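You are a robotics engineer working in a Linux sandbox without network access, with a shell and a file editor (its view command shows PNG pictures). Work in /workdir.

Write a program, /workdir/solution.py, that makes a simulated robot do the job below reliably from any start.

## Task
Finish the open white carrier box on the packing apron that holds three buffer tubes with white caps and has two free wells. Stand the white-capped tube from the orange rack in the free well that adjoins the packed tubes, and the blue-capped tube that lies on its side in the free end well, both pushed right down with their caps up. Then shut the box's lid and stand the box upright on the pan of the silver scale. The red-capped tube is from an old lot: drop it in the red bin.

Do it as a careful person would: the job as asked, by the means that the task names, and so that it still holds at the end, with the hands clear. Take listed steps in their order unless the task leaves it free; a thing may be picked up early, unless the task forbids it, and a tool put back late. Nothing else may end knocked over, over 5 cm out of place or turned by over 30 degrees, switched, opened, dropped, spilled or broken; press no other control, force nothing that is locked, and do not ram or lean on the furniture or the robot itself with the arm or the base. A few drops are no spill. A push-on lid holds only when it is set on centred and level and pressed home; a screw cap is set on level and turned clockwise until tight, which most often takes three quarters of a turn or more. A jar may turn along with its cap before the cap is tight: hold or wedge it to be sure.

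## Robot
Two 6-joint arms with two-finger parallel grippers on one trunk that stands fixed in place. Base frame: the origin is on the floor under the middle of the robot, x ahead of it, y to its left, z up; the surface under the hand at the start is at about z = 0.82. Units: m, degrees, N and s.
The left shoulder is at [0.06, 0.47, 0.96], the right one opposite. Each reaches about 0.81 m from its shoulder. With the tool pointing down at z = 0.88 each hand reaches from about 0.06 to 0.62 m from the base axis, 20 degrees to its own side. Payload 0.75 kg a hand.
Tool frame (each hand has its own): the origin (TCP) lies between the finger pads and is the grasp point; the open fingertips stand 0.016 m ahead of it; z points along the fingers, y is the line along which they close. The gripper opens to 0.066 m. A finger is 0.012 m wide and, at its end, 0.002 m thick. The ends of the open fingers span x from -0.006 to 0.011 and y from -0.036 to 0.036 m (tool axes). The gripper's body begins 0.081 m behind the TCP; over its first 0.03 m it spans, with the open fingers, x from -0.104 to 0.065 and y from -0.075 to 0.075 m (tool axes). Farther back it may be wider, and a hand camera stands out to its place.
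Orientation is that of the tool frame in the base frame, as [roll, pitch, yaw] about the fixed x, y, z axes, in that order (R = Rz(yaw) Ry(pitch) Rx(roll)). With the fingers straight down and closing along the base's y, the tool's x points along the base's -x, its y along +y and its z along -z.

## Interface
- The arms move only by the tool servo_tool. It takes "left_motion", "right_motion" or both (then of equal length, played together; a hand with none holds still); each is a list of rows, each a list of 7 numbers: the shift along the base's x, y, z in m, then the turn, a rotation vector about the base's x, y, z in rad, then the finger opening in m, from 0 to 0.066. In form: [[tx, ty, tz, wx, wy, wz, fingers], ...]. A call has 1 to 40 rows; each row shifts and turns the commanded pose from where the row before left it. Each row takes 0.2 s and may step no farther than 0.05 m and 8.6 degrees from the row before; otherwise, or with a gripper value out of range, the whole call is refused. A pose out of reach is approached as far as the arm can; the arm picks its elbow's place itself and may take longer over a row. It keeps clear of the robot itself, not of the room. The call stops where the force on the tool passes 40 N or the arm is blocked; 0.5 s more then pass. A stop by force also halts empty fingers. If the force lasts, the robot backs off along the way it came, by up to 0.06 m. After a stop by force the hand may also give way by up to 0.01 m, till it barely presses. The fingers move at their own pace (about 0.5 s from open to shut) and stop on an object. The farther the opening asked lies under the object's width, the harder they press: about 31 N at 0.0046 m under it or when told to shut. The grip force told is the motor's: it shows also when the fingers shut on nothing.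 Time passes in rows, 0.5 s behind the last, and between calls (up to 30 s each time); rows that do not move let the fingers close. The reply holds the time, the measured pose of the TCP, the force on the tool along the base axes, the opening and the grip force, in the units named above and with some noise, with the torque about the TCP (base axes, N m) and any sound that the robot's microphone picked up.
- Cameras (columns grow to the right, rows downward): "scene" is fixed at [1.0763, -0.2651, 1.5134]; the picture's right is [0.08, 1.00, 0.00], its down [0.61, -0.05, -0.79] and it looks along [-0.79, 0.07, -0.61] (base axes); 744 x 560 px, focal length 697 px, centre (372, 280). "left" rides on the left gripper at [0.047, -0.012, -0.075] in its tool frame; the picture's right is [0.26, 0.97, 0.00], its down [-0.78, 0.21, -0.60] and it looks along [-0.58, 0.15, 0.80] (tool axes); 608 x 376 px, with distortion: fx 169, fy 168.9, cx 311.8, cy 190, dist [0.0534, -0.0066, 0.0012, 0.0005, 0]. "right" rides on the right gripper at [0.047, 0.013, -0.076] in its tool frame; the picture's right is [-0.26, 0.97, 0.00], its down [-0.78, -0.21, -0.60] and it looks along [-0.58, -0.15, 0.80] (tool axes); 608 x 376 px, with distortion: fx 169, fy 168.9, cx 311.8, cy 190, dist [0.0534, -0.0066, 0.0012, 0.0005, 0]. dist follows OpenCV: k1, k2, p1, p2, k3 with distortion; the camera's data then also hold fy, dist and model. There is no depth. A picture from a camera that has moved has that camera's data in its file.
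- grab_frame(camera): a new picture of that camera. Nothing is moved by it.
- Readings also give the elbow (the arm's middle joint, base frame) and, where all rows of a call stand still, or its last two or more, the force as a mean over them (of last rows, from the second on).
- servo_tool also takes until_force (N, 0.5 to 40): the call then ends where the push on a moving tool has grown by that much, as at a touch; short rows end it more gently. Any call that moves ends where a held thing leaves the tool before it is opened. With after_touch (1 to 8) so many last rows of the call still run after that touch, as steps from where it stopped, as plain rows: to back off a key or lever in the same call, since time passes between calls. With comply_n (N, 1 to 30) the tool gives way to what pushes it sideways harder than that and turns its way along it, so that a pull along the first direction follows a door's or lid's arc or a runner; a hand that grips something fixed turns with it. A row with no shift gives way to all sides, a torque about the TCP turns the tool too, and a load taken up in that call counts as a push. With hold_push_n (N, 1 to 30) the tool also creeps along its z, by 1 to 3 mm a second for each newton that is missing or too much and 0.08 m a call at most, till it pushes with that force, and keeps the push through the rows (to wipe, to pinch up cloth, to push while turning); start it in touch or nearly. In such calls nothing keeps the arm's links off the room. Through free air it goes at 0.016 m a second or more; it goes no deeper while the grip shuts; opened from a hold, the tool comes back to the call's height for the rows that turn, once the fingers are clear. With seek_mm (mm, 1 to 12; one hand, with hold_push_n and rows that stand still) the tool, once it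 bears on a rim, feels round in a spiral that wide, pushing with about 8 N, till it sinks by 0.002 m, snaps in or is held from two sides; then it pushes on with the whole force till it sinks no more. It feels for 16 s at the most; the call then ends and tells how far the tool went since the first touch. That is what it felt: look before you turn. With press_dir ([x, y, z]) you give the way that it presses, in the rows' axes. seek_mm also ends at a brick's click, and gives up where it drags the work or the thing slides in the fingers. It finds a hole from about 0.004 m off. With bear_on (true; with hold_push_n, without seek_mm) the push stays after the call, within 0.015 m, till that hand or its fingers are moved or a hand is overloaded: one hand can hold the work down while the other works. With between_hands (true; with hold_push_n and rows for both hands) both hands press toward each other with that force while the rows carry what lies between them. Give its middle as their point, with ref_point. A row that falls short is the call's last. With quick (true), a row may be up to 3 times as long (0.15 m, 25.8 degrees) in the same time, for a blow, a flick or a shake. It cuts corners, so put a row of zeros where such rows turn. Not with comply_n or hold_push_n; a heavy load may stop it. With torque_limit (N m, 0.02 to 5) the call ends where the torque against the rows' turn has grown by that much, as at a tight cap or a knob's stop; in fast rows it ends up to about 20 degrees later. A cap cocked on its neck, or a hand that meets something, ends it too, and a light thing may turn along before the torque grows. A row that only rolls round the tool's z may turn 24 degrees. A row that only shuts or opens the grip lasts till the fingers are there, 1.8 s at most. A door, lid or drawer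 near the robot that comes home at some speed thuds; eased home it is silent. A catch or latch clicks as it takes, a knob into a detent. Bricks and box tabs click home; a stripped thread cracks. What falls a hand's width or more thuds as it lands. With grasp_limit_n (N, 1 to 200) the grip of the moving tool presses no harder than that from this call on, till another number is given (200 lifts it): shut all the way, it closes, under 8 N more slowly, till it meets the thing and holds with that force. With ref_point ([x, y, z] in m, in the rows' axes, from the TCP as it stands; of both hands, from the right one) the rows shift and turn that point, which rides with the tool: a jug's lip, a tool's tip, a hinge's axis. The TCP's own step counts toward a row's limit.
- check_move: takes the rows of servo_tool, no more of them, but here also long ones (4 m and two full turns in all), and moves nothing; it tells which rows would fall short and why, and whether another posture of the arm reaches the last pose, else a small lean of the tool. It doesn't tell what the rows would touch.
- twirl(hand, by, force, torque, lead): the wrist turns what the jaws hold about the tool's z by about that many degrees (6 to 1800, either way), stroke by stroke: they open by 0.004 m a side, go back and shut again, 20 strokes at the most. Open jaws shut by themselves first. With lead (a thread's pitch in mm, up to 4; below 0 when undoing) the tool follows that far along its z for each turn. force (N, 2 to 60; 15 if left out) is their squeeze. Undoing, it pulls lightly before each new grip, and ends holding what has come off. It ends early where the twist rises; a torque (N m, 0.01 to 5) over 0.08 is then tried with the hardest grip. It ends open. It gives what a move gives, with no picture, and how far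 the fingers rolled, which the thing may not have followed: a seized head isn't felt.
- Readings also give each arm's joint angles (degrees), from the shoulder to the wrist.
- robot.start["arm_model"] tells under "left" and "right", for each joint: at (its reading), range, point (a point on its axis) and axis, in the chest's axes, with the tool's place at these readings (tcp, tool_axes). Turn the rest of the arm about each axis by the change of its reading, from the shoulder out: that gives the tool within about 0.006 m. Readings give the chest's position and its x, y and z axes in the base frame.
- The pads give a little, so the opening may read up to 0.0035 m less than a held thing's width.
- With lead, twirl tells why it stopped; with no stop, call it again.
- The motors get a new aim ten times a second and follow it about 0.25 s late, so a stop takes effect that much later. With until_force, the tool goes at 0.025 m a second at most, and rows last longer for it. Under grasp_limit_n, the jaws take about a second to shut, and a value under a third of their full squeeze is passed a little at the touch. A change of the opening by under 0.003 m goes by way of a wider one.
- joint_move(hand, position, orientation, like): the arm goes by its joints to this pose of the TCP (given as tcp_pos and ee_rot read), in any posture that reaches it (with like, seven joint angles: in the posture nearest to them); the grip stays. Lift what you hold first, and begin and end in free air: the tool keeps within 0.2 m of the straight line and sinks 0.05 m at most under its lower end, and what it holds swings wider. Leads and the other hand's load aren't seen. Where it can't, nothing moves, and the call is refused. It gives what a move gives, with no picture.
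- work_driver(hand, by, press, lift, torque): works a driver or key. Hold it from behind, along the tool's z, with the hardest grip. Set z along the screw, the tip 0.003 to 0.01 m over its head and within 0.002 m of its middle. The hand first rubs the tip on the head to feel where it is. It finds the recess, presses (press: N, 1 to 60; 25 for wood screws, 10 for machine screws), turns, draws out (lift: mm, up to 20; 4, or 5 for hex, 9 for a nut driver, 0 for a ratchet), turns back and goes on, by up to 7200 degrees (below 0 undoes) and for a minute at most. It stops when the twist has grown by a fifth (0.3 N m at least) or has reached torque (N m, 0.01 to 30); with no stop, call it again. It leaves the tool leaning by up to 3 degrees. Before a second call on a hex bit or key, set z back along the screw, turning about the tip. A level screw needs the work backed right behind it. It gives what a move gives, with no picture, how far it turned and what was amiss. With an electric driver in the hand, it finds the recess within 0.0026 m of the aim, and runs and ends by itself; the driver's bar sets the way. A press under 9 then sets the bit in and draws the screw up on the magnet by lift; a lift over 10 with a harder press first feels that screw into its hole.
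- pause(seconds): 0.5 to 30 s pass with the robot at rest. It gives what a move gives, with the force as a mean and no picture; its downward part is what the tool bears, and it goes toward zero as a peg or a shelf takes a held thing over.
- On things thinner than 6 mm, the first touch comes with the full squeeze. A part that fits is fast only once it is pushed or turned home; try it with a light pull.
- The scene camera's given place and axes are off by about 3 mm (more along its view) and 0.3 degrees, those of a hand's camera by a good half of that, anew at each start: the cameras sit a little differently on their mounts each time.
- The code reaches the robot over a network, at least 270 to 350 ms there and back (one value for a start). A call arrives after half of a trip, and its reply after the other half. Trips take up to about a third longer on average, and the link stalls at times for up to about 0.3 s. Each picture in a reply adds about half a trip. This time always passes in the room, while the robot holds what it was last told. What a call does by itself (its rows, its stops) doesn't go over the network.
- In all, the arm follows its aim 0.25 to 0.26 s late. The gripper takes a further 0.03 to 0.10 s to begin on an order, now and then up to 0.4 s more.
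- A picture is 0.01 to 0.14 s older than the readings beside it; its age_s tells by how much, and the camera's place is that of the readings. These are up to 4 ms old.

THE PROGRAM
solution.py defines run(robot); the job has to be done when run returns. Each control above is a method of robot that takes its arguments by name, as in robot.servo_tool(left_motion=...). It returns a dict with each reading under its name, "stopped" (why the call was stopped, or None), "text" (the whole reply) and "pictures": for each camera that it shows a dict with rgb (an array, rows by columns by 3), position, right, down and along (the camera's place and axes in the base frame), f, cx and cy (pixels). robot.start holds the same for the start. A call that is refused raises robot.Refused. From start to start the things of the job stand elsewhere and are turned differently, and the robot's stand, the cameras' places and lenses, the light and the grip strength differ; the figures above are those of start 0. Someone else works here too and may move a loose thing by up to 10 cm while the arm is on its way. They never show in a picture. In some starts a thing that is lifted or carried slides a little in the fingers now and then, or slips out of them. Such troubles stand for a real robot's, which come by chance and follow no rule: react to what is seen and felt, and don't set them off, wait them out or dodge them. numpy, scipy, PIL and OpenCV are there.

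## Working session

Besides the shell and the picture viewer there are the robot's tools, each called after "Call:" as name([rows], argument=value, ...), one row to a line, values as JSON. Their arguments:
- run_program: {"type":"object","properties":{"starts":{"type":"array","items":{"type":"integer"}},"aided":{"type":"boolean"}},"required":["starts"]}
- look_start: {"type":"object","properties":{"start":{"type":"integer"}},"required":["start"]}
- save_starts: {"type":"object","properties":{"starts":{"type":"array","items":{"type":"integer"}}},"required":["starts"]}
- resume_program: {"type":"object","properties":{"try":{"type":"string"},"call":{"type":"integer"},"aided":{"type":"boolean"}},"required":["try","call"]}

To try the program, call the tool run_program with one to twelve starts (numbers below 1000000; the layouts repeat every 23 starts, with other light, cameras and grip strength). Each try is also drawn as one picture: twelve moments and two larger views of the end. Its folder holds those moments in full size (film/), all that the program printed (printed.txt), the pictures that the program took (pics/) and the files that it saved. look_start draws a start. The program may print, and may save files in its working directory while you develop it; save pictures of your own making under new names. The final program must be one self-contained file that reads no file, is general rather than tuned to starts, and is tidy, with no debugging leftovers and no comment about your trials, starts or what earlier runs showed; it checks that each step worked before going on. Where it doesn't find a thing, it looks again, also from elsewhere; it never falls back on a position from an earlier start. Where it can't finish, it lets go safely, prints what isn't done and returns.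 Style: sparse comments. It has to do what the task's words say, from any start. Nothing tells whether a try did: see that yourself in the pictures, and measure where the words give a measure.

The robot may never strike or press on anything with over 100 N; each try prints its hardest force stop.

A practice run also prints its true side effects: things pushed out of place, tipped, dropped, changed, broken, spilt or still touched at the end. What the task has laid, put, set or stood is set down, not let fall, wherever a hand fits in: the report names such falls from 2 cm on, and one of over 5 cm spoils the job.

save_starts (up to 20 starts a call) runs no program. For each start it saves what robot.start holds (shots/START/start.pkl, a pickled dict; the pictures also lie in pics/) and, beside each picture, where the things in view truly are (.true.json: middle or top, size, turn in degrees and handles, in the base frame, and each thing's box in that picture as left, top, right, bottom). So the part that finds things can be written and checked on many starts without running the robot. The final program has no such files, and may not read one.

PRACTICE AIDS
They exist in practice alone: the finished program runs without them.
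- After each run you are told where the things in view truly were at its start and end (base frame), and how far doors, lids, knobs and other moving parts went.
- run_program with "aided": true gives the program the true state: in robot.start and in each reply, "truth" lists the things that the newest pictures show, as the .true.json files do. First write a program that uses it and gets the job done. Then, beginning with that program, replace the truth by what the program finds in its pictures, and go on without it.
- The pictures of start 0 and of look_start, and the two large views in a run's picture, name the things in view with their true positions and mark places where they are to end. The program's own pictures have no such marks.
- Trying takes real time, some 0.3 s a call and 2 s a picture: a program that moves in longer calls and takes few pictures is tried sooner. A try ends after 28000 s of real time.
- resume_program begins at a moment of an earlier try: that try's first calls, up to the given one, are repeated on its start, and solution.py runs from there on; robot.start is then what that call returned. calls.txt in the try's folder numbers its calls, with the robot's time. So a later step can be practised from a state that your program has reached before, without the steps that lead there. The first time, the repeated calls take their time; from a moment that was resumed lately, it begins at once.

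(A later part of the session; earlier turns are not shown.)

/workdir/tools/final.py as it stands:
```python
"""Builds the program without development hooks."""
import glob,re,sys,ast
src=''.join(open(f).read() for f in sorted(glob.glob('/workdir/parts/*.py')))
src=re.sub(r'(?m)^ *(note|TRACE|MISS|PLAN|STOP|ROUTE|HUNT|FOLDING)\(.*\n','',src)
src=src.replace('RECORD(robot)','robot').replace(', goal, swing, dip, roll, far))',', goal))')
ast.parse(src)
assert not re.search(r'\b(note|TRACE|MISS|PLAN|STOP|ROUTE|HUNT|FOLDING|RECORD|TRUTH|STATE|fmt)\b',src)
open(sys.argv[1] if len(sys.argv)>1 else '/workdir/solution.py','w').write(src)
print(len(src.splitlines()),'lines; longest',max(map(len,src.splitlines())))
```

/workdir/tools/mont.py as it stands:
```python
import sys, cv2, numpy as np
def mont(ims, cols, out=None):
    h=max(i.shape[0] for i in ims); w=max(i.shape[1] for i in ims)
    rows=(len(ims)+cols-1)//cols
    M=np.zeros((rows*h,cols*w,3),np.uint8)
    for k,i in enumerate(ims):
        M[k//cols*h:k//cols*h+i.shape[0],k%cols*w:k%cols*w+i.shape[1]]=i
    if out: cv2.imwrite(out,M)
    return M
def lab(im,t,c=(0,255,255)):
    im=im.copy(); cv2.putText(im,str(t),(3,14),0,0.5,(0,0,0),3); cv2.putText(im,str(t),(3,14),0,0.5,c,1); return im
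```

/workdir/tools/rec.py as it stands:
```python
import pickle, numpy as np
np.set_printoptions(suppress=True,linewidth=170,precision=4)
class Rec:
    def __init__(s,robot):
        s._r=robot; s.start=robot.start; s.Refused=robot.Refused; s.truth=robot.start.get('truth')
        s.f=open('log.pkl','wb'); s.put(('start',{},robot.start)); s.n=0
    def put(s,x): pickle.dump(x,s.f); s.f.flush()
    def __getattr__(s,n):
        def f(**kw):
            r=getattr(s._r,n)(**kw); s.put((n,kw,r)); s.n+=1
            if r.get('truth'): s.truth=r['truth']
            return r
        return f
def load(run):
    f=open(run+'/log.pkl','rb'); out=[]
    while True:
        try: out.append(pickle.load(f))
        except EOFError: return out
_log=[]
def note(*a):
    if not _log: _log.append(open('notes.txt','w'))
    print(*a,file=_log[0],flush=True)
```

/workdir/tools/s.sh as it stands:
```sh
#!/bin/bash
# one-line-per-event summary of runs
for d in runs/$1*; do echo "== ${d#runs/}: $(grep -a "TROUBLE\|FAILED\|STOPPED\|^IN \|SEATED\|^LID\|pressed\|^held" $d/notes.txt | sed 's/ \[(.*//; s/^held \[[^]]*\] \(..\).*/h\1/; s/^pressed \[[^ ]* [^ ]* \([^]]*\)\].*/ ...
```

```bash
cd /workdir && cat parts/g_job.py
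```

```text
# ---------------------------------------------------------------- the job

GRIP, FINGERTIP, WAIST = np.array([3.3, 0, 11]) * MM, np.array([3.3, 0, 16]) * MM, -0.018 * Z
WELLS = {WHITE_TUBE: -PITCH * Y, BLUE_TUBE: -2 * PITCH * Y}
BESIDE = -0.025 * X  # from its well to where a held tube shows clear of the packed caps
SLIP = spread([0.002, 0.3 * MM, 0.002], [1.5, 6, 0.01])
REGRASP = 5  # the cost of having to set a thing down and take it anew
NUDGED = [standing(0.003, 3)]
# A slanted tube dips a side of its tip into the well and slides home: the tip's offset along the well's diagonal
# and its height over the mouth (mm), and the share of the slant that is left.
ENTRY = [(0.6, -1.5, 1), (-1.6, -3, 0.7), (-0.3, -5, 0)]
# Folding the lid with the fingers astride the box: the front fingertip's x and z in the box's frame (mm),
# the hand's tilt over the box (degrees), the opening (mm), and the steps taken to get there.
FOLD = [(-8.5, 47.5, 0, 25, 0), (-8.5, 46, 32, 25, 3), (-15.5, 49, 32, 25, 1), (-21.5, 49, 32, 25, 1),
        (-21.5, 34, 32, 25, 2)]


class Job(Scout):
    def holder(self, name):
        return next((arm for arm in self.arms.values() if arm.load == name), None)

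    def check_on(self, arm, name, least=0.36, wider=NUDGED):
        """Looks at a thing with a hand's camera; it must be where it was, or else the rack that it stands in."""
        view = self.survey(arm.side, name)
        if not self.see(view, name, least, wider):
            if self.world.parent[name] != RACK:
                raise Lost(name)
            if not self.see(view, RACK, 0.33):
                raise Lost(RACK)

    def confirm(self, name, views, least):
        """A larger thing must be where it was, in one of the views that should show it well."""
        views = [view for view in views if self.in_sight(view, name, 0.5)]
        if not any([self.see(view, name, least, [standing(0.005, 3)]) for view in views]):
            raise Lost(name)

    # ------------------------------------------------------------ picking a tube up

    def grasps(self, name):
        """Ways to take a tube: a cost, the lean from its axis if by the cap, the tool's axes, the point gripped."""
        axis = self.world.pose(name).R[:, 2]
        if axis[2] > 0.7:
            return [(0, lean, aligning(Z, axis) @ tool_axes(head, lean), 0 * Z)
                    for lean, head in product((35, 45, 55), range(-180, 180, 10))]
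        by_cap = [(0, lean, tool_axes(heading(-axis), 90 - lean, 180), 0 * Z) for lean in (62, 66, 70, 76, 83)]
        by_waist = [((lean / 40) ** 2 + (skew / 15) ** 2, None, tool_axes(heading(axis) + skew, lean, roll), WAIST)
                    for skew, lean, roll in product((0, 20, -20, 38, -38), range(-45, 46, 15), (0, 180))]
        return by_waist + by_cap * (name in WELLS)

    def onward_cost(self, arm, name, lean):
        """How awkward it will be to deliver a tube that is taken with this lean."""
        if name == RED_TUBE:
            ways = self.ways_to_bin(arm)
        else:
            ways = self.ways_in(arm, name, Pose(GRIP, tool_axes(0, lean).T)) if lean else []
        return min([REGRASP] + [way[0] for way in ways])

    def plan_pick(self, name):
        tube, options = self.world.pose(name), []
        for arm in self.free_arms():
            distance, tips, onward = self.surroundings(arm, [name]), finger_points(0.028), {}
            for cost, lean, R, point in self.grasps(name):
                cost += self.cost(arm, holding(R, tube @ point, GRIP), distance, tips, 0.004)
                if cost < np.inf:
                    if lean not in onward:
                        onward[lean] = self.onward_cost(arm, name, lean)
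                    options.append((cost + onward[lean], arm, R, point))
        return cheapest(options, f"take the {name}", 30)

    def pick(self, name):
        arm, R, point = self.plan_pick(name)
        self.park(self.other(arm))
        planned = self.world.pose(name)
        lying, back = planned.R[2, 2] < 0.7, unit(Z - R[:, 2])

        def at(way):
            tube = self.world.pose(name)
            turned = about(Z, lying * (heading(tube.R[:, 2]) - heading(planned.R[:, 2])))
            return holding(turned @ R, tube @ point + way * back, GRIP)

        self.travel(arm, at(0.06), 0.045)
        self.check_on(arm, name, 0.22, [level_spread(planned, [0.003, 0.003, 0.2 * MM], [0.2, 0.2, 5])] * int(lying))
        for way in (0.025, 0.009):
            arm.move(at(way), 0.01, opening=0.028)
            self.check_on(arm, name, 0.22, ())
        arm.settle(at(0.004 * lying), 1.1 * MM, GRIP)
        if lying:
            arm.move(at(-0.0015), 0.003, free=False)
        if not 0.006 < arm.grip(0, grasp_limit_n=200) < 0.016:
            arm.grip(0.028)
            arm.move(at(0.05), 0.01)
            raise Lost(name)
        held = self.world.between(name, arm.side)[0]
        note('gripped', arm.width, fmt(held.p))
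        pinched = Pose(held.p * (1, 0, 1), aligning(held.R[:, 2], held.R[:, 2] * (1, 0, 1)) @ held.R)
        pinched.R = np.c_[np.cross(Y, pinched.R[:, 2]), Y, pinched.R[:, 2]]
        self.world.put(name, pinched, spread([0.001, 0.3 * MM, 0.001], [1, 2.5, 0.01]), arm.side)
        arm.move(arm.tool.shifted((0.025 if lying else 0.035) * Z), 0.007)
        self.see(self.survey(arm.side), name, 0.3, [SLIP])
        note('held', fmt(self.world.value[name].p), angle(self.world.value[name].R[:, 2], -Z))
        return arm

    # ------------------------------------------------------------ standing it in its well

    def over_well(self, name, held, head, height, aside=0.0, slant=0.0):
        """The tool's pose that has the held tube's tip at a height over its well, the cap a little off the lid."""
        R = tool_axes(head, angle(held.R[:, 2], -Z))
        R = aligning(R @ held.R[:, 2], (-0.05 - 0.08 * slant, -0.11 * slant, 1)) @ R
        return self.world.pose(BOX) @ holding(R, WELLS[name] + aside + height * Z, held @ TIP)

    @staticmethod
    def below_cap(held):
        """How much lower than by its cap a tube is held."""
        return max(-(held.inv @ GRIP)[2] - 0.001, 0)

    def ways_in(self, arm, name, held):
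        if self.below_cap(held) > 0.008:
            return []
        distance, tips = self.surroundings(arm, [name]), finger_points(0.016)

        def cost(head):
            places = (0.031, 0 * Z, 0), (0.031, 0 * Z, 1), (0.062, BESIDE, 1)
            return max(self.cost(arm, self.over_well(name, held, head, *place), distance, tips, 0) for place in places)

        return [(cost(head) + (head / 70) ** 2, head) for head in range(-60, 61, 10)]

    def post_watcher(self, arm, postures, target, across):
        """Puts the hand's camera where it sees the target from the side of the other hand's heading."""
        distance = self.surroundings(arm, others=postures, depth=max(NEAR_SIDE, target[0] + 0.08))
        tips, options = finger_points(OPEN), []
        for swing, dip in product((-120, -100, -80, -60, 60, 80, 100, 120), (25, 37, 50)):
            if abs(wrap(across + swing - self.world.pose(BOX).yaw)) < 102:
                for roll, far in product((180, 135, -135, 90, -90, 0), (0.125, 0.16, 0.2, 0.26)):
                    goal = self.eyeing(arm, target, far, across + swing, dip, roll)
                    cost = ((abs(swing) - 90) / 50) ** 2 + ((dip - 45) / 25) ** 2 + 10 * (far - 0.125)
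                    options.append((cost + self.cost(arm, goal, distance, tips, 0.015), goal, swing, dip, roll, far))
        self.travel(arm, cheapest(options, "watch the box")[0], OPEN)
        self.survey(arm.side)

    def track(self, name, sources, slip=0.01):
        """Looks at the box and the held tube; gives the tip's place over its well, and which views show the tube."""
        self.world.blur(BOX, standing(0.3 * MM, 0.3))
        self.world.blur(name, slip * SLIP)
        views = [self.look(source) for source in sources]
        if not any(self.see_together(views, BOX, NUDGED[0])):
            arm, height = self.holder(name), (self.world.pose(name) @ TIP)[2] - BENCH
            arm.move(arm.tool.shifted((HEADROOM - height) * Z), 0.008)
            raise Lost(BOX)
        seen = self.see_together(views, name, 4 * SLIP, 0.08) if slip > 0.1 else [self.see(v, name) for v in views]
        tube = self.world.between(name, BOX)[0]
        note('tip', fmt(tube @ TIP - WELLS[name]), np.degrees(tube.R[:2, 2]).round(1), 'held', fmt(self.world.value[name].p), TRUTH(self, '', self.world.pose(name) @ (-0.019 * Z)), STATE(self))
        return tube @ TIP - WELLS[name], seen

    def insert(self, arm, name):
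        head, = cheapest(self.ways_in(arm, name, self.world.value[name]), f"put the {name} in", 20)
        watcher, diagonal = self.other(arm), (X + Y) * MM

        def at(height, aside=0 * Z, slant=1.0):
            return self.over_well(name, self.world.value[name], head, height, aside, slant)

        self.park(watcher)
        self.travel(arm, at(0.09, BESIDE), clear=0.025)
        self.track(name, [arm.side])
        arm.move(at(0.068, BESIDE), 0.008)
        self.track(name, [arm.side])
        box, sources = self.world.pose(BOX), [arm.side, "scene"]
        with suppress(Unreachable):
            postures = [q for q in (arm.q, arm.joints(at(0.062)), arm.joints(at(0.024, slant=0))) if q is not None]
            self.post_watcher(watcher, postures, box @ (WELLS[name] + 0.052 * Z), box.yaw + head)
            sources = [watcher.side, arm.side]
        for attempt in range(12):
            offset = about(Z, 137 * attempt - 49) @ X * 0.5 * MM * np.sqrt(max(attempt - 1, 0))
            aim = offset + ENTRY[0][0] * diagonal
            arm.move(at(0.062, BESIDE), 0.008)
            seen = self.track(name, sources, 0.3)[1]
            if not (seen[0] or (any(seen) and attempt > 1)):
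                continue
            for height in (0.06, 0.046):
                arm.move(at(height, aim), 0.006)
                self.track(name, sources, 0.02)
            arm.move(at(0.041, aim), 0.005)
            for _ in range(3):
                arm.settle(at(WELL_MOUTH + 0.0045, aim), np.array([0.4, 0.4, 1.2]) * MM, self.world.value[name] @ TIP)
                if np.abs(self.track(name, sources)[0] - aim)[:2].max() < 0.55 * MM:
                    break
            for aside, height, slant in ENTRY:
                arm.move(at(WELL_MOUTH + height * MM, offset + aside * diagonal, slant), 0.0015, free=False)
            if self.track(name, sources)[0][2] < WELL_MOUTH - 0.0015:
                arm.move(at(0.019 + self.below_cap(self.world.value[name]), slant=0), 0.003)
                if (self.world.between(name, BOX)[0] @ TIP)[2] < WELL_MOUTH - 0.004:
                    break
            arm.move(at(0.062), 0.008)
        else:
            raise Failed(f"the {name} does not go into its well")
        note('IN after', attempt + 1)
        arm.grip(0.0165)
        self.assume_in_well(name)
        arm.move(arm.tool.shifted(0.03 * Z - 0.025 * about(Z, box.yaw + head) @ X), 0.008)

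    def assume_in_well(self, name):
        self.world.put(name, Pose(WELLS[name] + WELL_FLOOR * Z - TIP), spread([0.4 * MM, 0.4 * MM, 0.001], 1), BOX)

    def view_box(self, steep):
        box = self.world.pose(BOX)
        view = self.peer(box @ (0.045 * Z), 0.15, BOX, NEAR_SIDE + 0.02, steep=steep, facing=box.yaw)
        if not self.see(view, BOX, 0.35, NUDGED):
            raise Lost(BOX)
        return view

    def seated(self, name):
        """Whether a tube's cap shows in its well, level with the others."""
        view = self.view_box(60)
        top = ring(CAP / 2 * Z, 6.2 * MM, -1, 24, channel=CAPS[name] or GREY)
        found = self.match(view, name, lambda eye: top, spread([0, 0, 0.003], 0))
        tint = view.contrast(found.pose @ (CAP / 2 * Z)[None], 0.012, BLUE, rank=6)[0]
        proud = found.pose.minus(self.world.pose(name))[2]
        note('SEATED', '%.2f tint %.2f proud %.1f' % (found.merit, tint, proud / MM), TRUTH(self, '', self.world.pose(name) @ (-0.019 * Z)), STATE(self))
        return proud < 0.005 and (tint > 0.12 if CAPS[name] else found.merit > 0.35 and tint < 0.3)

    def pack(self, name):
        self.need(BOX, name)
        if self.world.parent[name] != BOX:
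            self.insert(self.holder(name) or self.pick(name), name)
        if not self.seated(name):
            self.press(*self.lid_hand(), WELLS[name] + 0.046 * Z, 0.09)
            if not self.seated(name):
                raise Lost(name)
        self.packed += 1
        self.world.forget(name)

    # ------------------------------------------------------------ shutting the lid

    def astride(self, R, x, z, tilt, opening):
        tilted = about(Y, -tilt)
        middle = np.array([x, 0, z]) + tilted @ X * opening / 2
        return self.world.pose(BOX) @ holding(tilted @ R, middle * MM, FINGERTIP)

    def lid_hand(self):
        """The arm, and its tool's axes in the box's frame, that best gets astride the box."""
        options = []
        for arm in self.free_arms():
            distance, tips = self.surroundings(arm, [BOX, *WELLS]), finger_points(FOLD[0][3] * MM)
            for head, lean in product((90, -90), (0, 12, -12, 24)):
                R = tool_axes(head, lean)
                ends = [self.astride(R, *key[:4]) for key in (FOLD[0], FOLD[-1])]
                cost = sum(self.cost(arm, goal, distance, tips, 0.003) for goal in ends)
                options.append((cost + (lean / 40) ** 2, arm, R))
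        arm, R = cheapest(options, "get at the lid", 20)
        self.park(self.other(arm))
        return arm, R

    def fold(self, arm, R):
        """One finger braces the box's front while the other brings the lid over and tucks it in."""
        self.travel(arm, self.astride(R, -23, 100, 0, 66), OPEN)
        self.check_on(arm, BOX)
        arm.move(self.astride(R, -23, 75, 0, 66))
        self.check_on(arm, BOX)
        arm.move(self.astride(R, -20, 43, 0, 58), 0.008, opening=0.058)
        self.see(self.look(arm.side), BOX, wider=NUDGED)
        arm.move(self.astride(R, -18, 47.5, 0, 44), 0.002, opening=0.044)
        arm.settle(self.astride(R, -18, 47.5, 0, 44), 1.2 * MM, FINGERTIP)
        for opening in (39, 34, 29.5, 25):
            arm.grip(opening * MM)
            FOLDING(self, arm, np.array([4 - opening / 2, 47.5, 0, opening]))
        for before, after in zip(FOLD, FOLD[1:]):
            for key in np.linspace(before[:4], after[:4], after[4] + 1)[1:]:
                arm.move(self.astride(R, *key), 0.002, opening=key[3] * MM)
                FOLDING(self, arm, key)
        note('folded', self.state.get('heard'))
        arm.move(self.astride(R, -21.5, 58, 32, 25), 0.005)
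        arm.move(self.astride(R, -21.5, 76, 0, 50), 0.01, opening=0.05)
        view, pushed = self.look(arm.side), standing(0.007, 5)
        self.gauge_lid(view, (0, 70, 110, 145), pushed)
        if not self.see(view, BOX, 0.3, [pushed]):
            raise Lost(BOX)

    def press(self, arm, R, point, start):
        """Pushes the shut fingertips down from a height to a point in the box's frame."""
        def at(height):
            return self.world.pose(BOX) @ holding(R, point * (1, 1, 0) + height * Z, FINGERTIP)

        self.travel(arm, at(start + 0.015), 0.04, 0.02)
        self.check_on(arm, BOX, 0.3)
        arm.move(at(start + 0.004), 0.005, opening=0.0)
        arm.settle(at(start), 0.001, FINGERTIP)
        arm.move(at(point[2]), 0.002, free=False)
        note('pressed', fmt(self.world.between(arm.side, BOX)[0] @ FINGERTIP), arm.value('ft_force'))
        arm.move(at(start + 0.022), 0.008)

    def gauge_lid(self, view, angles, loose=0.0):
        """Takes the lid to stand at that one of the angles which suits a view best."""
        merits = [self.match(view, BOX, box_shape(min(self.packed, 4), lid), loose).merit for lid in angles]
        note('LID', np.round(merits, 2), STATE(self))
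        self.lid = angles[np.argmax(merits)]

    def shut(self):
        self.need(BOX)
        for _ in range(4):
            arm, R = self.lid_hand()
            if self.lid > 45:
                self.fold(arm, R)
            if self.lid <= 45:
                self.press(arm, R, np.array([-4.5, 0, 46]) * MM, 0.058)
                self.gauge_lid(self.view_box(30), (0, 12, 120))
                if self.lid == 0:
                    return
        raise Failed("the lid does not stay shut")

    # ------------------------------------------------------------ standing the box on the scale

    def on_pan(self, held, yaw, height):
        return self.world.pose(SCALE) @ flat(*(PAN + height * Z), yaw) @ held.inv

    def ways_to_pan(self, arm, held):
        distance, tips = self.surroundings(arm, [BOX]), finger_points(0.04)
        return [(self.cost(arm, self.on_pan(held, yaw, 0), distance, tips, 0.003) + (wrap(2 * yaw) / 80) ** 2, yaw)
                for yaw in (0, 10, -10, 20, -20, 180, 170, -170)]

    def lift_box(self):
        options = []
        for arm in self.free_arms():
            distance = self.surroundings(arm, [BOX])
            for head, lean, roll in product((90, -90), (0, 15, 25, 35, 45), (0, 180)):
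                grasp = holding(tool_axes(head, lean, roll), 0.032 * Z, GRIP)
                cost = self.cost(arm, self.world.pose(BOX) @ grasp, distance, finger_points(0.04), 0.003)
                if cost < np.inf:
                    onward = min(REGRASP, min(self.ways_to_pan(arm, grasp.inv))[0])
                    options.append((cost + onward + (lean / 60) ** 2, arm, grasp))
        arm, grasp = cheapest(options, "carry the box", 20)
        self.park(self.other(arm))
        back = unit(0.4 * Z - grasp.R[:, 2])
        self.travel(arm, self.world.pose(BOX) @ grasp.shifted(0.075 * back), 0.05)
        self.check_on(arm, BOX, 0.3)
        arm.move(self.world.pose(BOX) @ grasp.shifted(0.04 * back), 0.01, opening=0.04)
        self.check_on(arm, BOX, 0.3)
        arm.move(self.world.pose(BOX) @ grasp, 0.006)
        arm.settle(self.world.pose(BOX) @ grasp, 0.001, GRIP)
        arm.grip(0, grasp_limit_n=20)
        if not 0.016 < arm.grip(0) < 0.026:
            arm.grip(0.05)
            arm.move(arm.tool.shifted(0.06 * Z), 0.01)
            raise Lost(BOX)
        self.world.attach(BOX, arm.side, spread(0.5 * MM, 1))
        arm.move(arm.tool.shifted(0.012 * Z), 0.004)
        return arm

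    def put_on_pan(self, arm):
        yaw, = cheapest(self.ways_to_pan(arm, self.world.value[BOX]), "reach the scale", 20)
        self.travel(arm, self.on_pan(self.world.value[BOX], yaw, 0.012), clear=0.012)
        views = [self.look(arm.side), self.look("scene")]
        self.confirm(SCALE, views, 0.33)
        self.see(views[0], BOX, 0.4, [spread(0.002, 4)])
        note('over', STATE(self), self.world.pose(BOX).p)
        for height in (0.004, -0.003):
            arm.move(self.on_pan(self.world.value[BOX], yaw, height), 0.002, free=height > 0)
        arm.grip(0.04)
        self.world.put(BOX, flat(*PAN, yaw), standing(0.002, 2), SCALE)
        arm.move(arm.tool.shifted(0.065 * Z), 0.008)

    def weigh(self):
        self.need(SCALE, BOX)
        if self.world.parent[BOX] != SCALE:
            arm = self.holder(BOX) or self.lift_box()
            self.put_on_pan(arm)
            if self.see(self.look(arm.side), BOX, 0.4, NUDGED):
                note('WEIGHED', STATE(self), self.world.pose(BOX).p)
                return
        view = self.peer(self.world.pose(BOX) @ (0.03 * Z), 0.17, BOX, steep=55)
        if not self.see(view, BOX, 0.33, [standing(0.006, 6)]):
            raise Lost(BOX)

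    # ------------------------------------------------------------ dropping the old tube

    def ways_to_bin(self, arm):
        distance, tips, options = self.surroundings(arm, [BIN, RED_TUBE]), finger_points(0.03), []
        for head, lean, roll in product((90, -90), (0, 15), (0, 180)):
            goal = self.world.pose(BIN) @ holding(tool_axes(head, lean, roll), 0.035 * Z, GRIP)
            twist = abs(goal.yaw % 360 - 180)
            options.append((self.cost(arm, goal, distance, tips, 0.003) + lean / 50 + twist / 360, goal))
        return options

    def put_in_bin(self, arm):
        goal, = cheapest(self.ways_to_bin(arm), "reach the bin", 20)
        self.travel(arm, goal.shifted(0.065 * Z), clear=0.025)
        self.confirm(BIN, [self.look(arm.side), self.look("scene")], 0.33)
        arm.move(cheapest(self.ways_to_bin(arm), "reach the bin", 20)[0], 0.01)
        arm.grip(0.03)
        self.world.put(RED_TUBE, Pose(0.01 * Z, LYING.R), spread(0.02, 20), BIN)
        arm.move(arm.tool.shifted(0.09 * Z), 0.015)

    def discard(self):
        self.need(BIN, RED_TUBE)
        if self.world.parent[RED_TUBE] != BIN:
            arm = self.holder(RED_TUBE) or self.pick(RED_TUBE)
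            self.put_in_bin(arm)
            if self.in_bin(self.look(arm.side)):
                return
        if not self.in_bin(self.peer(self.world.pose(BIN).p, 0.24)):
            raise Lost(RED_TUBE)

    def in_bin(self, view):
        """Whether something pale of a tube's size lies on the bin's red floor."""
        self.confirm(BIN, [view], 0.25)
        view.pose = self.world.pose(view.camera)
        at = view.project(self.world.pose(BIN) @ block_points((-0.038, -0.052, 0.008), (0.038, 0.057, 0.0081), 0.002))
        redness = sample(view.channels[RED], at)
        pale = (view.sees(at) & (redness < 0.3 * np.median(redness))).sum()
        note('IN BIN', pale, len(at), view.sees(at).mean(), np.median(redness))
        return pale > 50

    # ------------------------------------------------------------ keeping at it

    def set_down(self, arm):
        """Puts what a hand holds on a free spot that both arms reach."""
        name, held, options = arm.load, self.world.value[arm.load], []
        distance, tips = self.surroundings(arm, depth=NEAR_SIDE), self.tips(arm, arm.width + 0.016)
        for x, y, yaw, flip in product((0.29, 0.35, 0.41), np.arange(-4, 5) * 0.05, range(0, 360, 45), (0, 180)):
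            pose = flat(x, y, 0, yaw) @ SIGNS[name].rest @ Pose(R=about(Z, flip))
            goal = pose @ held.inv
            if goal.R[2, 2] < -0.4 and distance(goal @ tips, 0.0).min() > 0.025:
                awkward = 2 + 2 * pose.R[0] @ (-X if name == BOX else Z) + (y / 0.08) ** 2 + abs(x - 0.36) / 0.1
                options.append((self.cost(arm, goal, distance, tips, 0.025) + awkward, goal, pose))
        goal, pose = cheapest(options, f"set the {name} down", 30)
        self.travel(arm, goal.shifted(0.025 * Z), clear=0.02)
        arm.move(goal, 0.003)
        arm.grip(arm.width + 0.016)
        self.world.put(name, pose, level_spread(pose, [0.004, 0.004, 0.3 * MM], [0.2, 0.2, 5]))
        arm.move(goal.shifted(0.065 * Z), 0.008)

    def free_hands(self):
        for arm in self.arms.values():
            if arm.load:
                self.set_down(arm)

    def achieve(self, step, *args):
        """Does a step; what is lost on the way is looked for anew, and after other trouble it is taken up afresh."""
        for tries_left in range(6, -1, -1):
            try:
                return step(*args)
            except Failed as trouble:
                note('TROUBLE', repr(trouble), self.robot.n)
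                if isinstance(trouble, Lost):
                    self.mislaid(trouble.name)
                else:
                    self.free_hands()
                if not tries_left or isinstance(trouble, Missing):
                    raise

    def mislaid(self, name):
        """A tube that was lost right over its well may have dropped into it."""
        loose = name in WELLS and self.world.parent[name] is None and self.world.knows(BOX)
        if loose and norm((self.world.between(name, BOX)[0] @ TIP - WELLS[name])[:2]) < 0.01:
            self.assume_in_well(name)
        else:
            self.lose(name)


def run(robot):
    job, troubles = Job(RECORD(robot)), (Failed, robot.Refused, np.linalg.LinAlgError)
    carrier_steps = [("stand the white-capped tube in its well", job.pack, WHITE_TUBE),
                     ("stand the blue-capped tube in its well", job.pack, BLUE_TUBE),
                     ("shut the lid", job.shut), ("stand the box on the scale", job.weigh)]
    with suppress(*troubles):
        job.look_round()
    for steps in (carrier_steps, [("drop the red-capped tube in the bin", job.discard)]):
        try:
            while steps:
                note('STEP', steps[0][0], job.robot.n, job.state['time_s'])
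                job.achieve(*steps[0][1:])
                steps.pop(0)
        except troubles as trouble:
            note('FAILED', trouble)
            print(f"Not done ({trouble}): {', '.join(step[0] for step in steps)}.")
            with suppress(*troubles):
                job.free_hands()
    with suppress(*troubles):
        job.park_both()
```

Call:
run_program(starts=[112,204], aided=true)

```text
start 112: the program ran to its end; ended at 539 s after 210 calls; force stops 0; side effects: none; picture: runs/039_start112/film.png
truly, at the start (base frame, m): packed small tube middle [0.636, 0.138, 0.846], turned -90.0 degrees; fourth well of the carrier box in dial pocket 3 top [0.4, 0.315, 0.822], turned -90.0 degrees; loose small tube middle [0.433, 0.177, 0.826], turned 0.0 degrees; last well of the carrier box in dial pocket 3 top [0.4, 0.3, 0.822], turned -90.0 degrees; box lid middle [0.417, 0.33, 0.883], turned to 120.0 degrees (shut 0.0, open 115.0); carrier box middle [0.4, 0.33, 0.845], turned -90.0 degrees; check scale pan top [0.368, 0.07, 0.838], turned -90.0 degrees; red-capped old-lot tube middle [0.53, -0.081, 0.83], turned -101.0 degrees; reject bin middle [0.303, -0.179, 0.855], turned 35.0 degrees; print button middle [0.513, -0.315, 0.9], slid to -0.0 (shut 0.0, open 0.004); label printer plug middle [0.602, -0.477, 0.872], turned -90.0 degrees; label printer cord middle [0.546, -0.422, 0.831]; shipping carton left flap middle [0.462, -0.719, 0.904], turned to 7.0 degrees (shut -90.0, open 60.0); printer lid middle [0.591, -0.285, 0.902], turned to -0.0 degrees (shut 0.0, open 105.0); label printer middle [0.551, -0.285, 0.857], turned -90.0 degrees; shipping carton front flap middle [0.415, -0.797, 0.909], turned to 6.0 degrees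 (shut -90.0, open 60.0)
truly, at the end (base frame, m): fourth well of the carrier box in dial pocket 3 top [0.367, 0.056, 0.84], turned -91.0 degrees; last well of the carrier box in dial pocket 3 top [0.367, 0.041, 0.84], turned -91.0 degrees; box lid middle [0.365, 0.071, 0.889], turned to -0.0 degrees (shut 0.0, open 115.0); carrier box middle [0.367, 0.071, 0.863], turned -91.0 degrees; check scale pan top [0.368, 0.07, 0.838], turned -91.0 degrees; red-capped old-lot tube middle [0.285, -0.149, 0.83], turned -126.0 degrees; reject bin middle [0.303, -0.179, 0.855], turned 35.0 degrees; shipping carton left flap middle [0.462, -0.719, 0.904], turned to 7.0 degrees (shut -90.0, open 60.0); print button middle [0.513, -0.315, 0.9], slid to -0.0 (shut 0.0, open 0.004); shipping carton front flap middle [0.415, -0.797, 0.909], turned to 6.0 degrees (shut -90.0, open 60.0); label printer cord middle [0.546, -0.422, 0.831]; label printer plug middle [0.602, -0.477, 0.872], turned -90.0 degrees
truly, parts that move: box lid turns from 0 (shut) to 115 (open) degrees: 120 at the start, -0 to 120.1 on the way, -0 at the end; print button slides from 0 (shut) to 4 (open) mm: -0 at the start, -0 to -0 on the way, -0 at the end; shipping carton left flap turns from -90 (shut) to 60 (open) degrees: 7 at the start, 7 to 7 on the way, 7 at the end; printer lid turns from 0 (shut) to 105 (open) degrees: -0 at the start, -0 to -0 on the way, -0 at the end; shipping carton front flap turns from -90 (shut) to 60 (open) degrees: 6 at the start, 6 to 6 on the way, 6 at the end; box lid turns from 0 (shut) to 115 (open) degrees: 120 at the start, 120 to 150 on the way, 150 at the end; check scale tare button slides from 0 (shut) to 2 (open) mm: -0 at the start, -0 to -0 on the way,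 -0 at the end; box lid turns from 0 (shut) to 115 (open) degrees: 120 at the start, 120 to 120 on the way, 120 at the end

start 204: the program ran to its end; ended at 583 s after 216 calls; force stops 0; side effects: none; picture: runs/039_start204/film.png
truly, at the start (base frame, m): packed small tube middle [0.636, 0.138, 0.846], turned -90.0 degrees; fourth well of the carrier box in dial pocket 3 top [0.4, 0.315, 0.822], turned -90.0 degrees; loose small tube middle [0.433, 0.177, 0.826], turned 0.0 degrees; last well of the carrier box in dial pocket 3 top [0.4, 0.3, 0.822], turned -90.0 degrees; box lid middle [0.417, 0.33, 0.883], turned to 120.0 degrees (shut 0.0, open 115.0); carrier box middle [0.4, 0.33, 0.845], turned -90.0 degrees; check scale pan top [0.368, 0.07, 0.838], turned -90.0 degrees; red-capped old-lot tube middle [0.53, -0.081, 0.83], turned -101.0 degrees; reject bin middle [0.303, -0.179, 0.855], turned 35.0 degrees; print button middle [0.513, -0.315, 0.9], slid to -0.0 (shut 0.0, open 0.004); label printer plug middle [0.602, -0.477, 0.872], turned -90.0 degrees; label printer cord middle [0.546, -0.422, 0.831]; shipping carton left flap middle [0.462, -0.719, 0.904], turned to 7.0 degrees (shut -90.0, open 60.0); printer lid middle [0.591, -0.285, 0.902], turned to -0.0 degrees (shut 0.0, open 105.0); label printer middle [0.551, -0.285, 0.857], turned -90.0 degrees; packed small tube middle [0.4, 0.36, 0.845], turned -90.0 degrees
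truly, at the end (base frame, m): fourth well of the carrier box in dial pocket 3 top [0.367, 0.055, 0.84], turned -90.0 degrees; last well of the carrier box in dial pocket 3 top [0.367, 0.04, 0.84], turned -90.0 degrees; box lid middle [0.365, 0.07, 0.889], turned to -0.0 degrees (shut 0.0, open 115.0); carrier box middle [0.367, 0.07, 0.863], turned -90.0 degrees; check scale pan top [0.368, 0.07, 0.838], turned -90.0 degrees; red-capped old-lot tube middle [0.282, -0.151, 0.83], turned 30.0 degrees; reject bin middle [0.303, -0.179, 0.855], turned 35.0 degrees; shipping carton left flap middle [0.462, -0.719, 0.904], turned to 7.0 degrees (shut -90.0, open 60.0); print button middle [0.513, -0.315, 0.9], slid to -0.0 (shut 0.0, open 0.004); shipping carton front flap middle [0.415, -0.797, 0.909], turned to 6.0 degrees (shut -90.0, open 60.0); label printer cord middle [0.546, -0.422, 0.831]; label printer plug middle [0.602, -0.477, 0.872], turned -90.0 degrees
truly, parts that move: box lid turns from 0 (shut) to 115 (open) degrees: 120 at the start, -0 to 120.1 on the way, -0 at the end; print button slides from 0 (shut) to 4 (open) mm: -0 at the start, -0 to -0 on the way, -0 at the end; shipping carton left flap turns from -90 (shut) to 60 (open) degrees: 7 at the start, 7 to 7 on the way, 7 at the end; printer lid turns from 0 (shut) to 105 (open) degrees: -0 at the start, -0 to -0 on the way, -0 at the end; box lid turns from 0 (shut) to 115 (open) degrees: 120 at the start, 120 to 120 on the way, 120 at the end; box lid turns from 0 (shut) to 115 (open) degrees: 120 at the start, 120 to 120 on the way, 120 at the end; check scale tare button slides from 0 (shut) to 2 (open) mm: -0 at the start, -0 to -0 on the way, -0 at the end; top drawer slides from 0 (shut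) to 340 (open) mm: 0 at the start, 0 to 0 on the way, 0 at the end
```

```bash
cd /workdir && tools/s.sh 039; python tools/final.py && cp solution.py v/sol_040.py && cp -r parts v/parts_040 && sed -n 1,420p solution.py
```

```text
== 039_start112: h37;in2;S0.67 tint 0.02 proud -0.6;h74;TROUBLE Lost('the box is not where it was') 107;in1;S0.37 tint 0.29 proud 1.5;LID [0.66 0.3  0.22 0.22];p53.3;LID [0.59 0.51 0.26];h12;bin230
== 039_start204: h36;in2;S0.88 tint 0.03 proud 0.9;h74;TROUBLE Lost('the box is not where it was') 108;in1;S0.46 tint 0.46 proud 1.0;LID [0.72 0.3  0.22 0.21];p51.8;LID [0.65 0.59 0.33];h12;bin224
1894 lines; longest 119
"""Packs two tubes into a carrier box, shuts it, stands it on the scale and bins the old tube."""
from collections import namedtuple
from contextlib import suppress
from itertools import product

import cv2
import numpy as np
from scipy.spatial import cKDTree
from scipy.spatial.transform import Rotation

MM = 0.001
X, Y, Z = np.eye(3)


class Failed(Exception):
    """A step could not be done."""


class Unreachable(Failed):
    """No arm has a good way to a place."""


class Missing(Failed):
    """A thing was looked for everywhere in vain."""


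class Lost(Failed):
    """A thing is not where it was thought to be."""

    def __init__(self, name):
        super().__init__(f"the {name} is not where it was")
        self.name = name


# ---------------------------------------------------------------- geometry

def unit(v):
    v = np.asarray(v, float)
    return v / np.maximum(np.linalg.norm(v, axis=-1, keepdims=True), 1e-12)


def norm(v):
    return float(np.linalg.norm(v))


def turn(w):
    return cv2.Rodrigues(np.asarray(w, float))[0]


def about(axis, degrees):
    return turn(unit(axis) * np.radians(degrees))


def rotvec(R):
    return Rotation.from_matrix(R).as_rotvec()


def angle(a, b):
    return float(np.degrees(np.arccos(np.clip(unit(a) @ unit(b), -1, 1))))


def heading(v):
    return float(np.degrees(np.arctan2(v[1], v[0])))


def wrap(degrees):
    return (degrees + 180) % 360 - 180


def aligning(a, b):
    """The shortest rotation that takes direction a to direction b."""
    return about(np.cross(a, b), angle(a, b))


class Pose:
    def __init__(self, p=(0, 0, 0), R=None):
        self.p = np.array(p, float)
        self.R = np.eye(3) if R is None else np.array(R, float)

    def __matmul__(self, other):
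        if isinstance(other, Pose):
            return Pose(self.R @ other.p + self.p, self.R @ other.R)
        return np.asarray(other, float) @ self.R.T + self.p

    @property
    def inv(self):
        return Pose(-self.R.T @ self.p, self.R.T)

    @property
    def yaw(self):
        return heading(self.R[:, 0])

    def shifted(self, d):
        return Pose(self.p + d, self.R)

    def nudged(self, d):
        """Shifted by d[:3] and turned by d[3:], both in its own axes."""
        return self @ Pose(d[:3], turn(d[3:]))

    def minus(self, other):
        d = other.inv @ self
        return np.r_[d.p, rotvec(d.R)]

    def toward(self, other, share):
        return self.nudged(other.minus(self) * share)


def flat(x, y, z, yaw):
    return Pose((x, y, z), about(Z, yaw))


def tool_axes(head, lean, roll=0.0):
    """Fingers leaning from straight down toward a heading; at roll 0 the camera is beneath them."""
    return about(Z, head) @ about(Y, -lean) @ np.diag([-1.0, 1.0, -1.0]) @ about(Z, roll)


def holding(R, place, point):
    """The pose with these axes that has one of its points at a place."""
    return Pose(place - R @ point, R)


# ---------------------------------------------------------------- pictures

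GREY, BLUE, RED, ORANGE = range(4)


def tints(image):
    """Each colour's logarithm, less what is usual for grey of that brightness in the picture."""
    logs, bright = np.log(image + 25), image.mean(axis=2)
    logs -= logs.mean(axis=2, keepdims=True)
    greyish, levels = np.ptp(logs, axis=2) < 0.33, np.linspace(15, 255, 17)
    groups = [logs[greyish & (np.abs(bright - level) < 8)] for level in levels]
    usual = np.array([(level, *np.median(group, axis=0)) for level, group in zip(levels, groups) if len(group) > 200])
    return logs - np.dstack([np.interp(bright, usual[:, 0], usual[:, i]) for i in (1, 2, 3)]).astype(np.float32)


class View:
    """A picture with its camera; `pose` may be corrected once something known is seen."""

    def __init__(self, picture):
        self.rgb = np.asarray(picture["rgb"])
        self.height, self.width = self.rgb.shape[:2]
        axes = np.array([picture["right"], picture["down"], picture["along"]]).T
        self.pose = Pose(picture["position"], Rotation.from_matrix(axes).as_matrix())
        self.f = np.array([picture["f"], picture.get("fy", picture["f"])])
        self.centre = np.array([picture["cx"], picture["cy"]]) - 0.5
        self.dist = np.array(picture.get("dist", np.zeros(5)), float)
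        self.free = np.ones((self.height, self.width), np.uint8)
        image = cv2.GaussianBlur(self.rgb.astype(np.float32), (0, 0), 0.6)
        grey = np.log(image.mean(axis=2) + 25)
        r, g, b = cv2.split(tints(image))
        self.channels = [grey, np.maximum(2 * b - r - g, -0.06), r - g - np.abs(g - b), (r + g) / 2 - b]
        self.glare = cv2.erode(image.min(axis=2), np.ones((3, 3), np.uint8)) > 248
        steepest = [np.percentile(np.hypot(*np.gradient(g)), 99) for g in (grey, cv2.GaussianBlur(grey, (0, 0), 2))]
        self.softness = np.clip(2 / np.sqrt(max((steepest[0] / steepest[1]) ** 2 - 1, 0.1)), 1, 1.7)
        self._slopes = {}

    def project(self, points, pose=None):
        c = (pose or self.pose).inv @ points
        xy = c[..., :2] / np.maximum(c[..., 2:], 1e-4)
        x, y = xy[..., 0], xy[..., 1]
        r2 = np.minimum(x * x + y * y, 5.5)
        k1, k2, p1, p2, k3 = self.dist
        bent = xy * (1 + r2 * (k1 + r2 * (k2 + r2 * k3)))[..., None]
        x, y = np.clip(x, -2.4, 2.4), np.clip(y, -2.4, 2.4)
        bent += np.stack([2 * p1 * x * y + p2 * (r2 + 2 * x * x), p1 * (r2 + 2 * y * y) + 2 * p2 * x * y], -1)
        return np.clip(bent * self.f + self.centre, -3000, 3000)

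    def ray(self, pixels):
        pixels = np.asarray(pixels, float)
        xy = ((pixels - self.centre) / self.f).reshape(-1, 1, 2)
        xy = cv2.undistortPoints(xy, np.eye(3), self.dist).reshape(pixels.shape)
        return unit(np.concatenate([xy, np.ones_like(xy[..., :1])], -1) @ self.pose.R.T)

    def onto(self, pixels, z):
        ray = self.ray(pixels)
        return self.pose.p + ray * (z - self.pose.p[2]) / np.minimum(ray[..., 2:], -1e-3)

    def sees(self, pixels, margin=2):
        u, v = np.round(pixels[..., 0]).astype(int), np.round(pixels[..., 1]).astype(int)
        inside = (u >= margin) & (u < self.width - margin) & (v >= margin) & (v < self.height - margin)
        return inside & (self.free[np.clip(v, 0, self.height - 1), np.clip(u, 0, self.width - 1)] > 0)

    def patches(self, channel, size, contrast):
        """Marks the patches under a size that stand out in a channel; the darker ones if the contrast is negative."""
        image = cv2.GaussianBlur(self.channels[channel], (0, 0), 1) * np.sign(contrast)
        return cv2.morphologyEx(image, cv2.MORPH_TOPHAT, np.ones((size, size), np.uint8)) > abs(contrast)

    def contrast(self, places, radius, channel, sign=1, rank=-2):
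        """By how much each place stands out from a level circle around it; from all but a sample of it, by default."""
        image = cv2.GaussianBlur(self.channels[channel], (0, 0), 0.7) * sign
        around = self.project(places[:, None] + ring(0 * Z, radius, n=12)[:, :3])
        rivals = np.sort(np.where(self.sees(around, 0), sample(image, around), -9))[:, rank]
        return sample(image, self.project(places[:, None]))[:, 0] - rivals

    def slopes(self, blur):
        """Each channel's slope, scaled toward unit length where it is strong."""
        if blur not in self._slopes:
            soft = [cv2.GaussianBlur(c, (0, 0), blur) for c in self.channels]
            slope = np.array([np.dstack([cv2.Sobel(c, -1, 1, 0), cv2.Sobel(c, -1, 0, 1)]) / 8 for c in soft])
            size = np.linalg.norm(slope, axis=-1, keepdims=True)
            self._slopes[blur] = slope / (size + 0.02 / blur) * self.free[..., None]
        return self._slopes[blur]


def cover(mask, pixels, value, margin):
    hull = cv2.convexHull(np.round(pixels).astype(np.int32))
    cv2.fillConvexPoly(mask, hull, value)
    cv2.polylines(mask, [hull], True, value, 2 * margin + 1)


def sample(image, pixels, method=cv2.INTER_LINEAR):
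    pixels = np.asarray(pixels, np.float32)
    grid = pixels.reshape(-1, pixels.shape[-2] if pixels.ndim > 1 else 1, 2)
    out = cv2.remap(image, grid, None, method, borderMode=cv2.BORDER_REPLICATE)
    return out.reshape(pixels.shape[:-1] + image.shape[2:])


# ---------------------------------------------------------------- fitting shapes to edges
# An edge sample is a row: point, tangent, direction of its brighter side (or 0), channel, weight,
# and the weight with which it is missed if the picture lacks it.

def edge_rows(points, tangents, bright=None, channel=GREY, weight=1.0, due=1.0):
    rows = np.zeros((len(points), 12))
    rows[:, :3], rows[:, 3:6], rows[:, 9:] = points, unit(tangents), (channel, weight, due * weight)
    if bright is not None:
        rows[:, 6:9] = bright
    return rows


def segment(a, b, *look, step=2.5 * MM, **more):
    a, b = np.asarray(a, float), np.asarray(b, float)
    n = max(2, round(norm(b - a) / step))
    return edge_rows(a + np.outer((np.arange(n) + 0.5) / n, b - a), b - a, *look, **more)


def ring(centre, radius, outward=0, n=16, **look):
    """A level circle; outward is 1 if it is brighter outside, -1 if inside."""
    a = np.arange(n) * 2 * np.pi / n
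    spokes = np.c_[np.cos(a), np.sin(a), 0 * a]
    return edge_rows(centre + radius * spokes, np.cross(Z, spokes), outward * spokes, **look)


def clear_of_plates(rows, eye, plates):
    """The samples that no plate (corner, side, side) hides from the eye."""
    sight, keep = eye - rows[:, :3], np.ones(len(rows), bool)
    for corner, u, v in plates:
        n = np.cross(u, v)
        s = (corner - rows[:, :3]) @ n / (sight @ n + 1e-18)
        hit = rows[:, :3] + s[:, None] * sight - corner
        a, b = hit @ u / (u @ u), hit @ v / (v @ v)
        keep &= ~((s * np.linalg.norm(sight, axis=1) > 1.5 * MM) & (s < 1) & (a > 0) & (a < 1) & (b > 0) & (b < 1))
    return rows[keep]


def projected(view, pose, rows):
    """Pixels, picture normals and polarities of the samples."""
    points, tangents, bright = rows[:, :3], 0.2 * MM * rows[:, 3:6], 0.2 * MM * rows[:, 6:9]
    at, along, toward = view.project(pose @ np.array([points, points + tangents, points + bright]))
    normal = unit((along - at)[:, ::-1] * (-1, 1))
    return at, normal, np.sign(((toward - at) * normal).sum(1))


def in_picture(view, pose, rows):
    """The samples that are in sight, and their projection."""
    at, normal, polarity = projected(view, pose, rows)
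    ahead = (view.pose.inv @ (pose @ rows[:, :3]))[:, 2] > 0.015
    keep = view.sees(at, 3) & ahead
    return rows[keep], at[keep], normal[keep], polarity[keep]


def pixel_jacobian(view, pose, points):
    base = view.project(pose @ points)
    return np.stack([(view.project(pose.nudged(1e-5 * e) @ points) - base) / 1e-5 for e in np.eye(6)], -1)


def find_edges(view, rows, at, normal, polarity, reach):
    """Offset along the normal of the likeliest edge near each sample, and its strength (0 to 1)."""
    steps = np.arange(-reach - 1.5, reach + 1.6, 0.5)
    profile = np.zeros((len(rows), len(steps)), np.float32)
    tangent = normal[:, ::-1] * (1, -1)
    for channel in np.unique(rows[:, 9]).astype(int):
        image, m = view.channels[channel], rows[:, 9] == channel
        line = at[m, None] + steps[:, None] * normal[m, None]
        profile[m] = sum(sample(image, line + s * tangent[m, None], cv2.INTER_CUBIC) for s in (-1, 0, 1)) / 3
    slope = profile[:, 2:] - profile[:, :-2]
    slope = np.where(polarity[:, None] == 0, np.abs(slope), slope * polarity[:, None])
    left, mid, right, steps = slope[:, :-2], slope[:, 1:-1], slope[:, 2:], steps[2:-2]
    strength = np.maximum(mid, 0) / (np.abs(mid) + 0.03 / view.softness ** 2)
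    merit = np.where((mid >= left) & (mid >= right), np.sqrt(np.maximum(mid, 0)), 0) * np.exp(-(steps / reach) ** 2)
    i, best = np.arange(len(rows)), merit.argmax(1)
    l, m, r = left[i, best], mid[i, best], right[i, best]
    offset = steps[best] + 0.25 * np.clip((l - r) / np.minimum(l - 2 * m + r, -1e-6), -1, 1)
    return offset, np.where(merit[i, best] > 0, strength[i, best], 0)


class Fit:
    def __init__(self, pose, cov, score, seen, cost):
        self.pose, self.cov, self.score, self.seen, self.cost = pose, cov, score, seen, cost
        self.merit = score - 0.006 * cost


def fit(shape, views, prior, cov, begin=None, reaches=(4, 3, 2, 1.5, 1.5)):
    """Moves a shape from its prior pose onto the edges in the views."""
    pose, known = begin or prior, np.linalg.inv(cov)
    for reach in reaches:
        J, offsets, weights, seen, glaring = [np.zeros((0, 6))], [[]], [[]], 0.0, 0.0
        for view in views:
            rows, at, normal, polarity = in_picture(view, pose, shape(pose.inv @ view.pose.p))
            if len(rows):
                offset, strength = find_edges(view, rows, at, normal, polarity, reach)
                J.append(np.einsum("ni,nij->nj", normal, pixel_jacobian(view, pose, rows[:, :3])))
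                offsets.append(offset)
                weights.append(strength * rows[:, 10])
                seen += rows[:, 11].sum()
                glaring += rows[:, 11] @ view.glare[tuple(np.round(at).astype(int).T[::-1])]
        J, offsets, weights = np.vstack(J), np.concatenate(offsets), np.concatenate(weights)
        d, pull = np.zeros(6), prior.minus(pose)
        for width in np.linspace(reach, 0.3 * reach, 4):
            w = weights / (1 + ((offsets - J @ d) / width) ** 2) ** 2
            info = J.T @ (w[:, None] * J) + known
            d = np.linalg.solve(info, J.T @ (w * offsets) + known @ pull)
        pose = pose.nudged(d)
    score = (weights * np.exp(-((offsets - J @ d) / 0.9) ** 2)).sum() / max(seen - 0.7 * glaring, 12)
    away = pose.minus(prior)
    return Fit(pose, np.linalg.inv(info), score, seen, away @ known @ away)


def agreement(view, rows, pixels, normal, polarity, blur):
    """How well the picture's slopes suit the samples, for many trial placings at once."""
    u = np.clip(pixels[..., 0] + 0.5, 0, view.width - 1).astype(int)
    v = np.clip(pixels[..., 1] + 0.5, 0, view.height - 1).astype(int)
    slope = view.slopes(blur)[rows[:, 9].astype(int), v, u]
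    across = slope[..., 0] * normal[:, 0] + slope[..., 1] * normal[:, 1]
    across = np.where(polarity == 0, np.abs(across), np.maximum(across * polarity, 0))
    return across ** 2 @ rows[:, 10]


def search(shape, views, prior, cov, tries=16000, keep=6):
    """Like fit, but first tries poses from all over the prior."""
    random, root, known = np.random.default_rng(0), np.linalg.cholesky(cov), np.linalg.inv(cov)
    sights = [(view, *in_picture(view, prior, shape(prior.inv @ view.pose.p))) for view in views]
    sights = [(view, *[a[::1 + len(a) // 130] for a in rest]) for view, *rest in sights if len(rest[0])]
    if not sights:
        return Fit(prior, cov, 0.0, 0.0, 0.0)
    J = np.concatenate([pixel_jacobian(view, prior, rows[:, :3]) for view, rows, *_ in sights]).reshape(-1, 6)
    motion = J.T @ J / len(J)

    def rate(nudges, blur):
        turns, total = Rotation.from_rotvec(nudges[:, 3:]).as_matrix(), 0
        for view, rows, _, normal, polarity in sights:
            pixels = view.project(prior @ (rows[:, :3] @ turns.transpose(0, 2, 1) + nudges[:, None, :3]))
            total += agreement(view, rows, pixels, normal, polarity, blur)
        return total / sum(s[1][:, 10].sum() for s in sights) - 0.002 * (nudges @ known * nudges).sum(1)

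    def peaks(nudges, scores, n, apart):
        found = []
        while len(found) < n and scores.max() > -9:
            found.append(nudges[scores.argmax()])
            d = nudges - found[-1]
            scores = np.where((d @ motion * d).sum(1) < apart ** 2, -9, scores)
        return np.array(found)

    nudges = random.standard_normal((tries, 6)) @ root.T * 1.15
    nudges = peaks(nudges, np.concatenate([rate(part, 2.0) for part in np.array_split(nudges, 8)]), 5 * keep, 3)
    for size in (1.2, 0.6):
        near = np.linalg.cholesky(np.linalg.inv(motion / size ** 2 + 4 * known))
        trials = nudges[:, None] + np.vstack([np.zeros(6), random.standard_normal((60, 6)) @ near.T])
        scores = rate(trials.reshape(-1, 6), 1.2).reshape(len(nudges), -1)
        nudges = trials[np.arange(len(nudges)), scores.argmax(1)]
    fits = [fit(shape, views, prior, cov, prior.nudged(d), (3, 2, 1.5)) for d in peaks(nudges, scores.max(1), keep, 2)]
    best = max(fits, key=lambda f: f.merit)
    return fit(shape, views, prior, cov, best.pose, (2.5, 2, 1.5, 1.5))


def clutter(view, shape, pose):
    """How busy the picture is right around a shape, from 0 to 1."""
    inside = np.zeros_like(view.free)
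    at = projected(view, pose, shape(pose.inv @ view.pose.p))[0]
    cv2.fillConvexPoly(inside, cv2.convexHull(np.round(at).astype(np.int32)), 1)
    apart = cv2.distanceTransform(1 - inside, cv2.DIST_L2, 3)
    around = view.slopes(1.6)[GREY][(apart > 4) & (apart < 14) & (view.free > 0)]
    return float((around ** 2).sum() / max(len(around), 1))


def hunt(view, shape, rest, spot, pixels, doubt, keep=8):
    """Fits of a shape that rests like `rest` at any heading, with a spot of it at one of the pixels; best first.

    The doubt in the camera's pose leaves the shape some play in distance and tilt."""
    level, trials = (rest @ spot)[2], []
    tiles = (pixels // (view.f[0] / 8)) @ (1000, 1)
    for tile in np.unique(tiles):
        choices = pixels[tiles == tile]
        centre, yaw = choices.mean(0), 0.0
        middle, places = view.onto(centre, level), view.onto(choices, level)
        while yaw < 360:
            R = about(Z, yaw) @ rest.R
            pose = Pose(middle - R @ spot, R)
            rows = shape(pose.inv @ view.pose.p)
            rows = rows[::1 + len(rows) // 70]
            at, normal, polarity = projected(view, pose, rows)
            scores = agreement(view, rows, at + (choices - centre)[:, None], normal, polarity, 1.6) / rows[:, 10].sum()
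            trials.append((scores.max(), Pose(places[scores.argmax()] - R @ spot, R)))
            yaw += np.clip(500 / np.ptp(at, axis=0).max(), 5, 15)
    picked = []
    for _, pose in sorted(trials, key=lambda trial: -trial[0]):
        if all(norm(pose.p - p.p) > 0.01 or norm(rotvec(pose.R @ p.R.T)) > 0.6 for p in picked):
            picked.append(pose)
        if len(picked) == 4 * keep:
            break
    cov = level_spread(rest, [0.003, 0.003, 0.002], [1, 1, 5])

    def ranked(fits):
        for found in fits:
            unseen = 1 - found.seen / shape(found.pose.inv @ view.pose.p)[:, 11].sum()
            found.merit -= 0.4 * clutter(view, shape, found.pose) + 0.6 * max(unseen - 0.15, 0)
        return sorted(fits, key=lambda found: -found.merit)

    def play(pose):
        sight = np.r_[unit(-(pose.inv @ view.pose.p)), 0, 0, 0]
```

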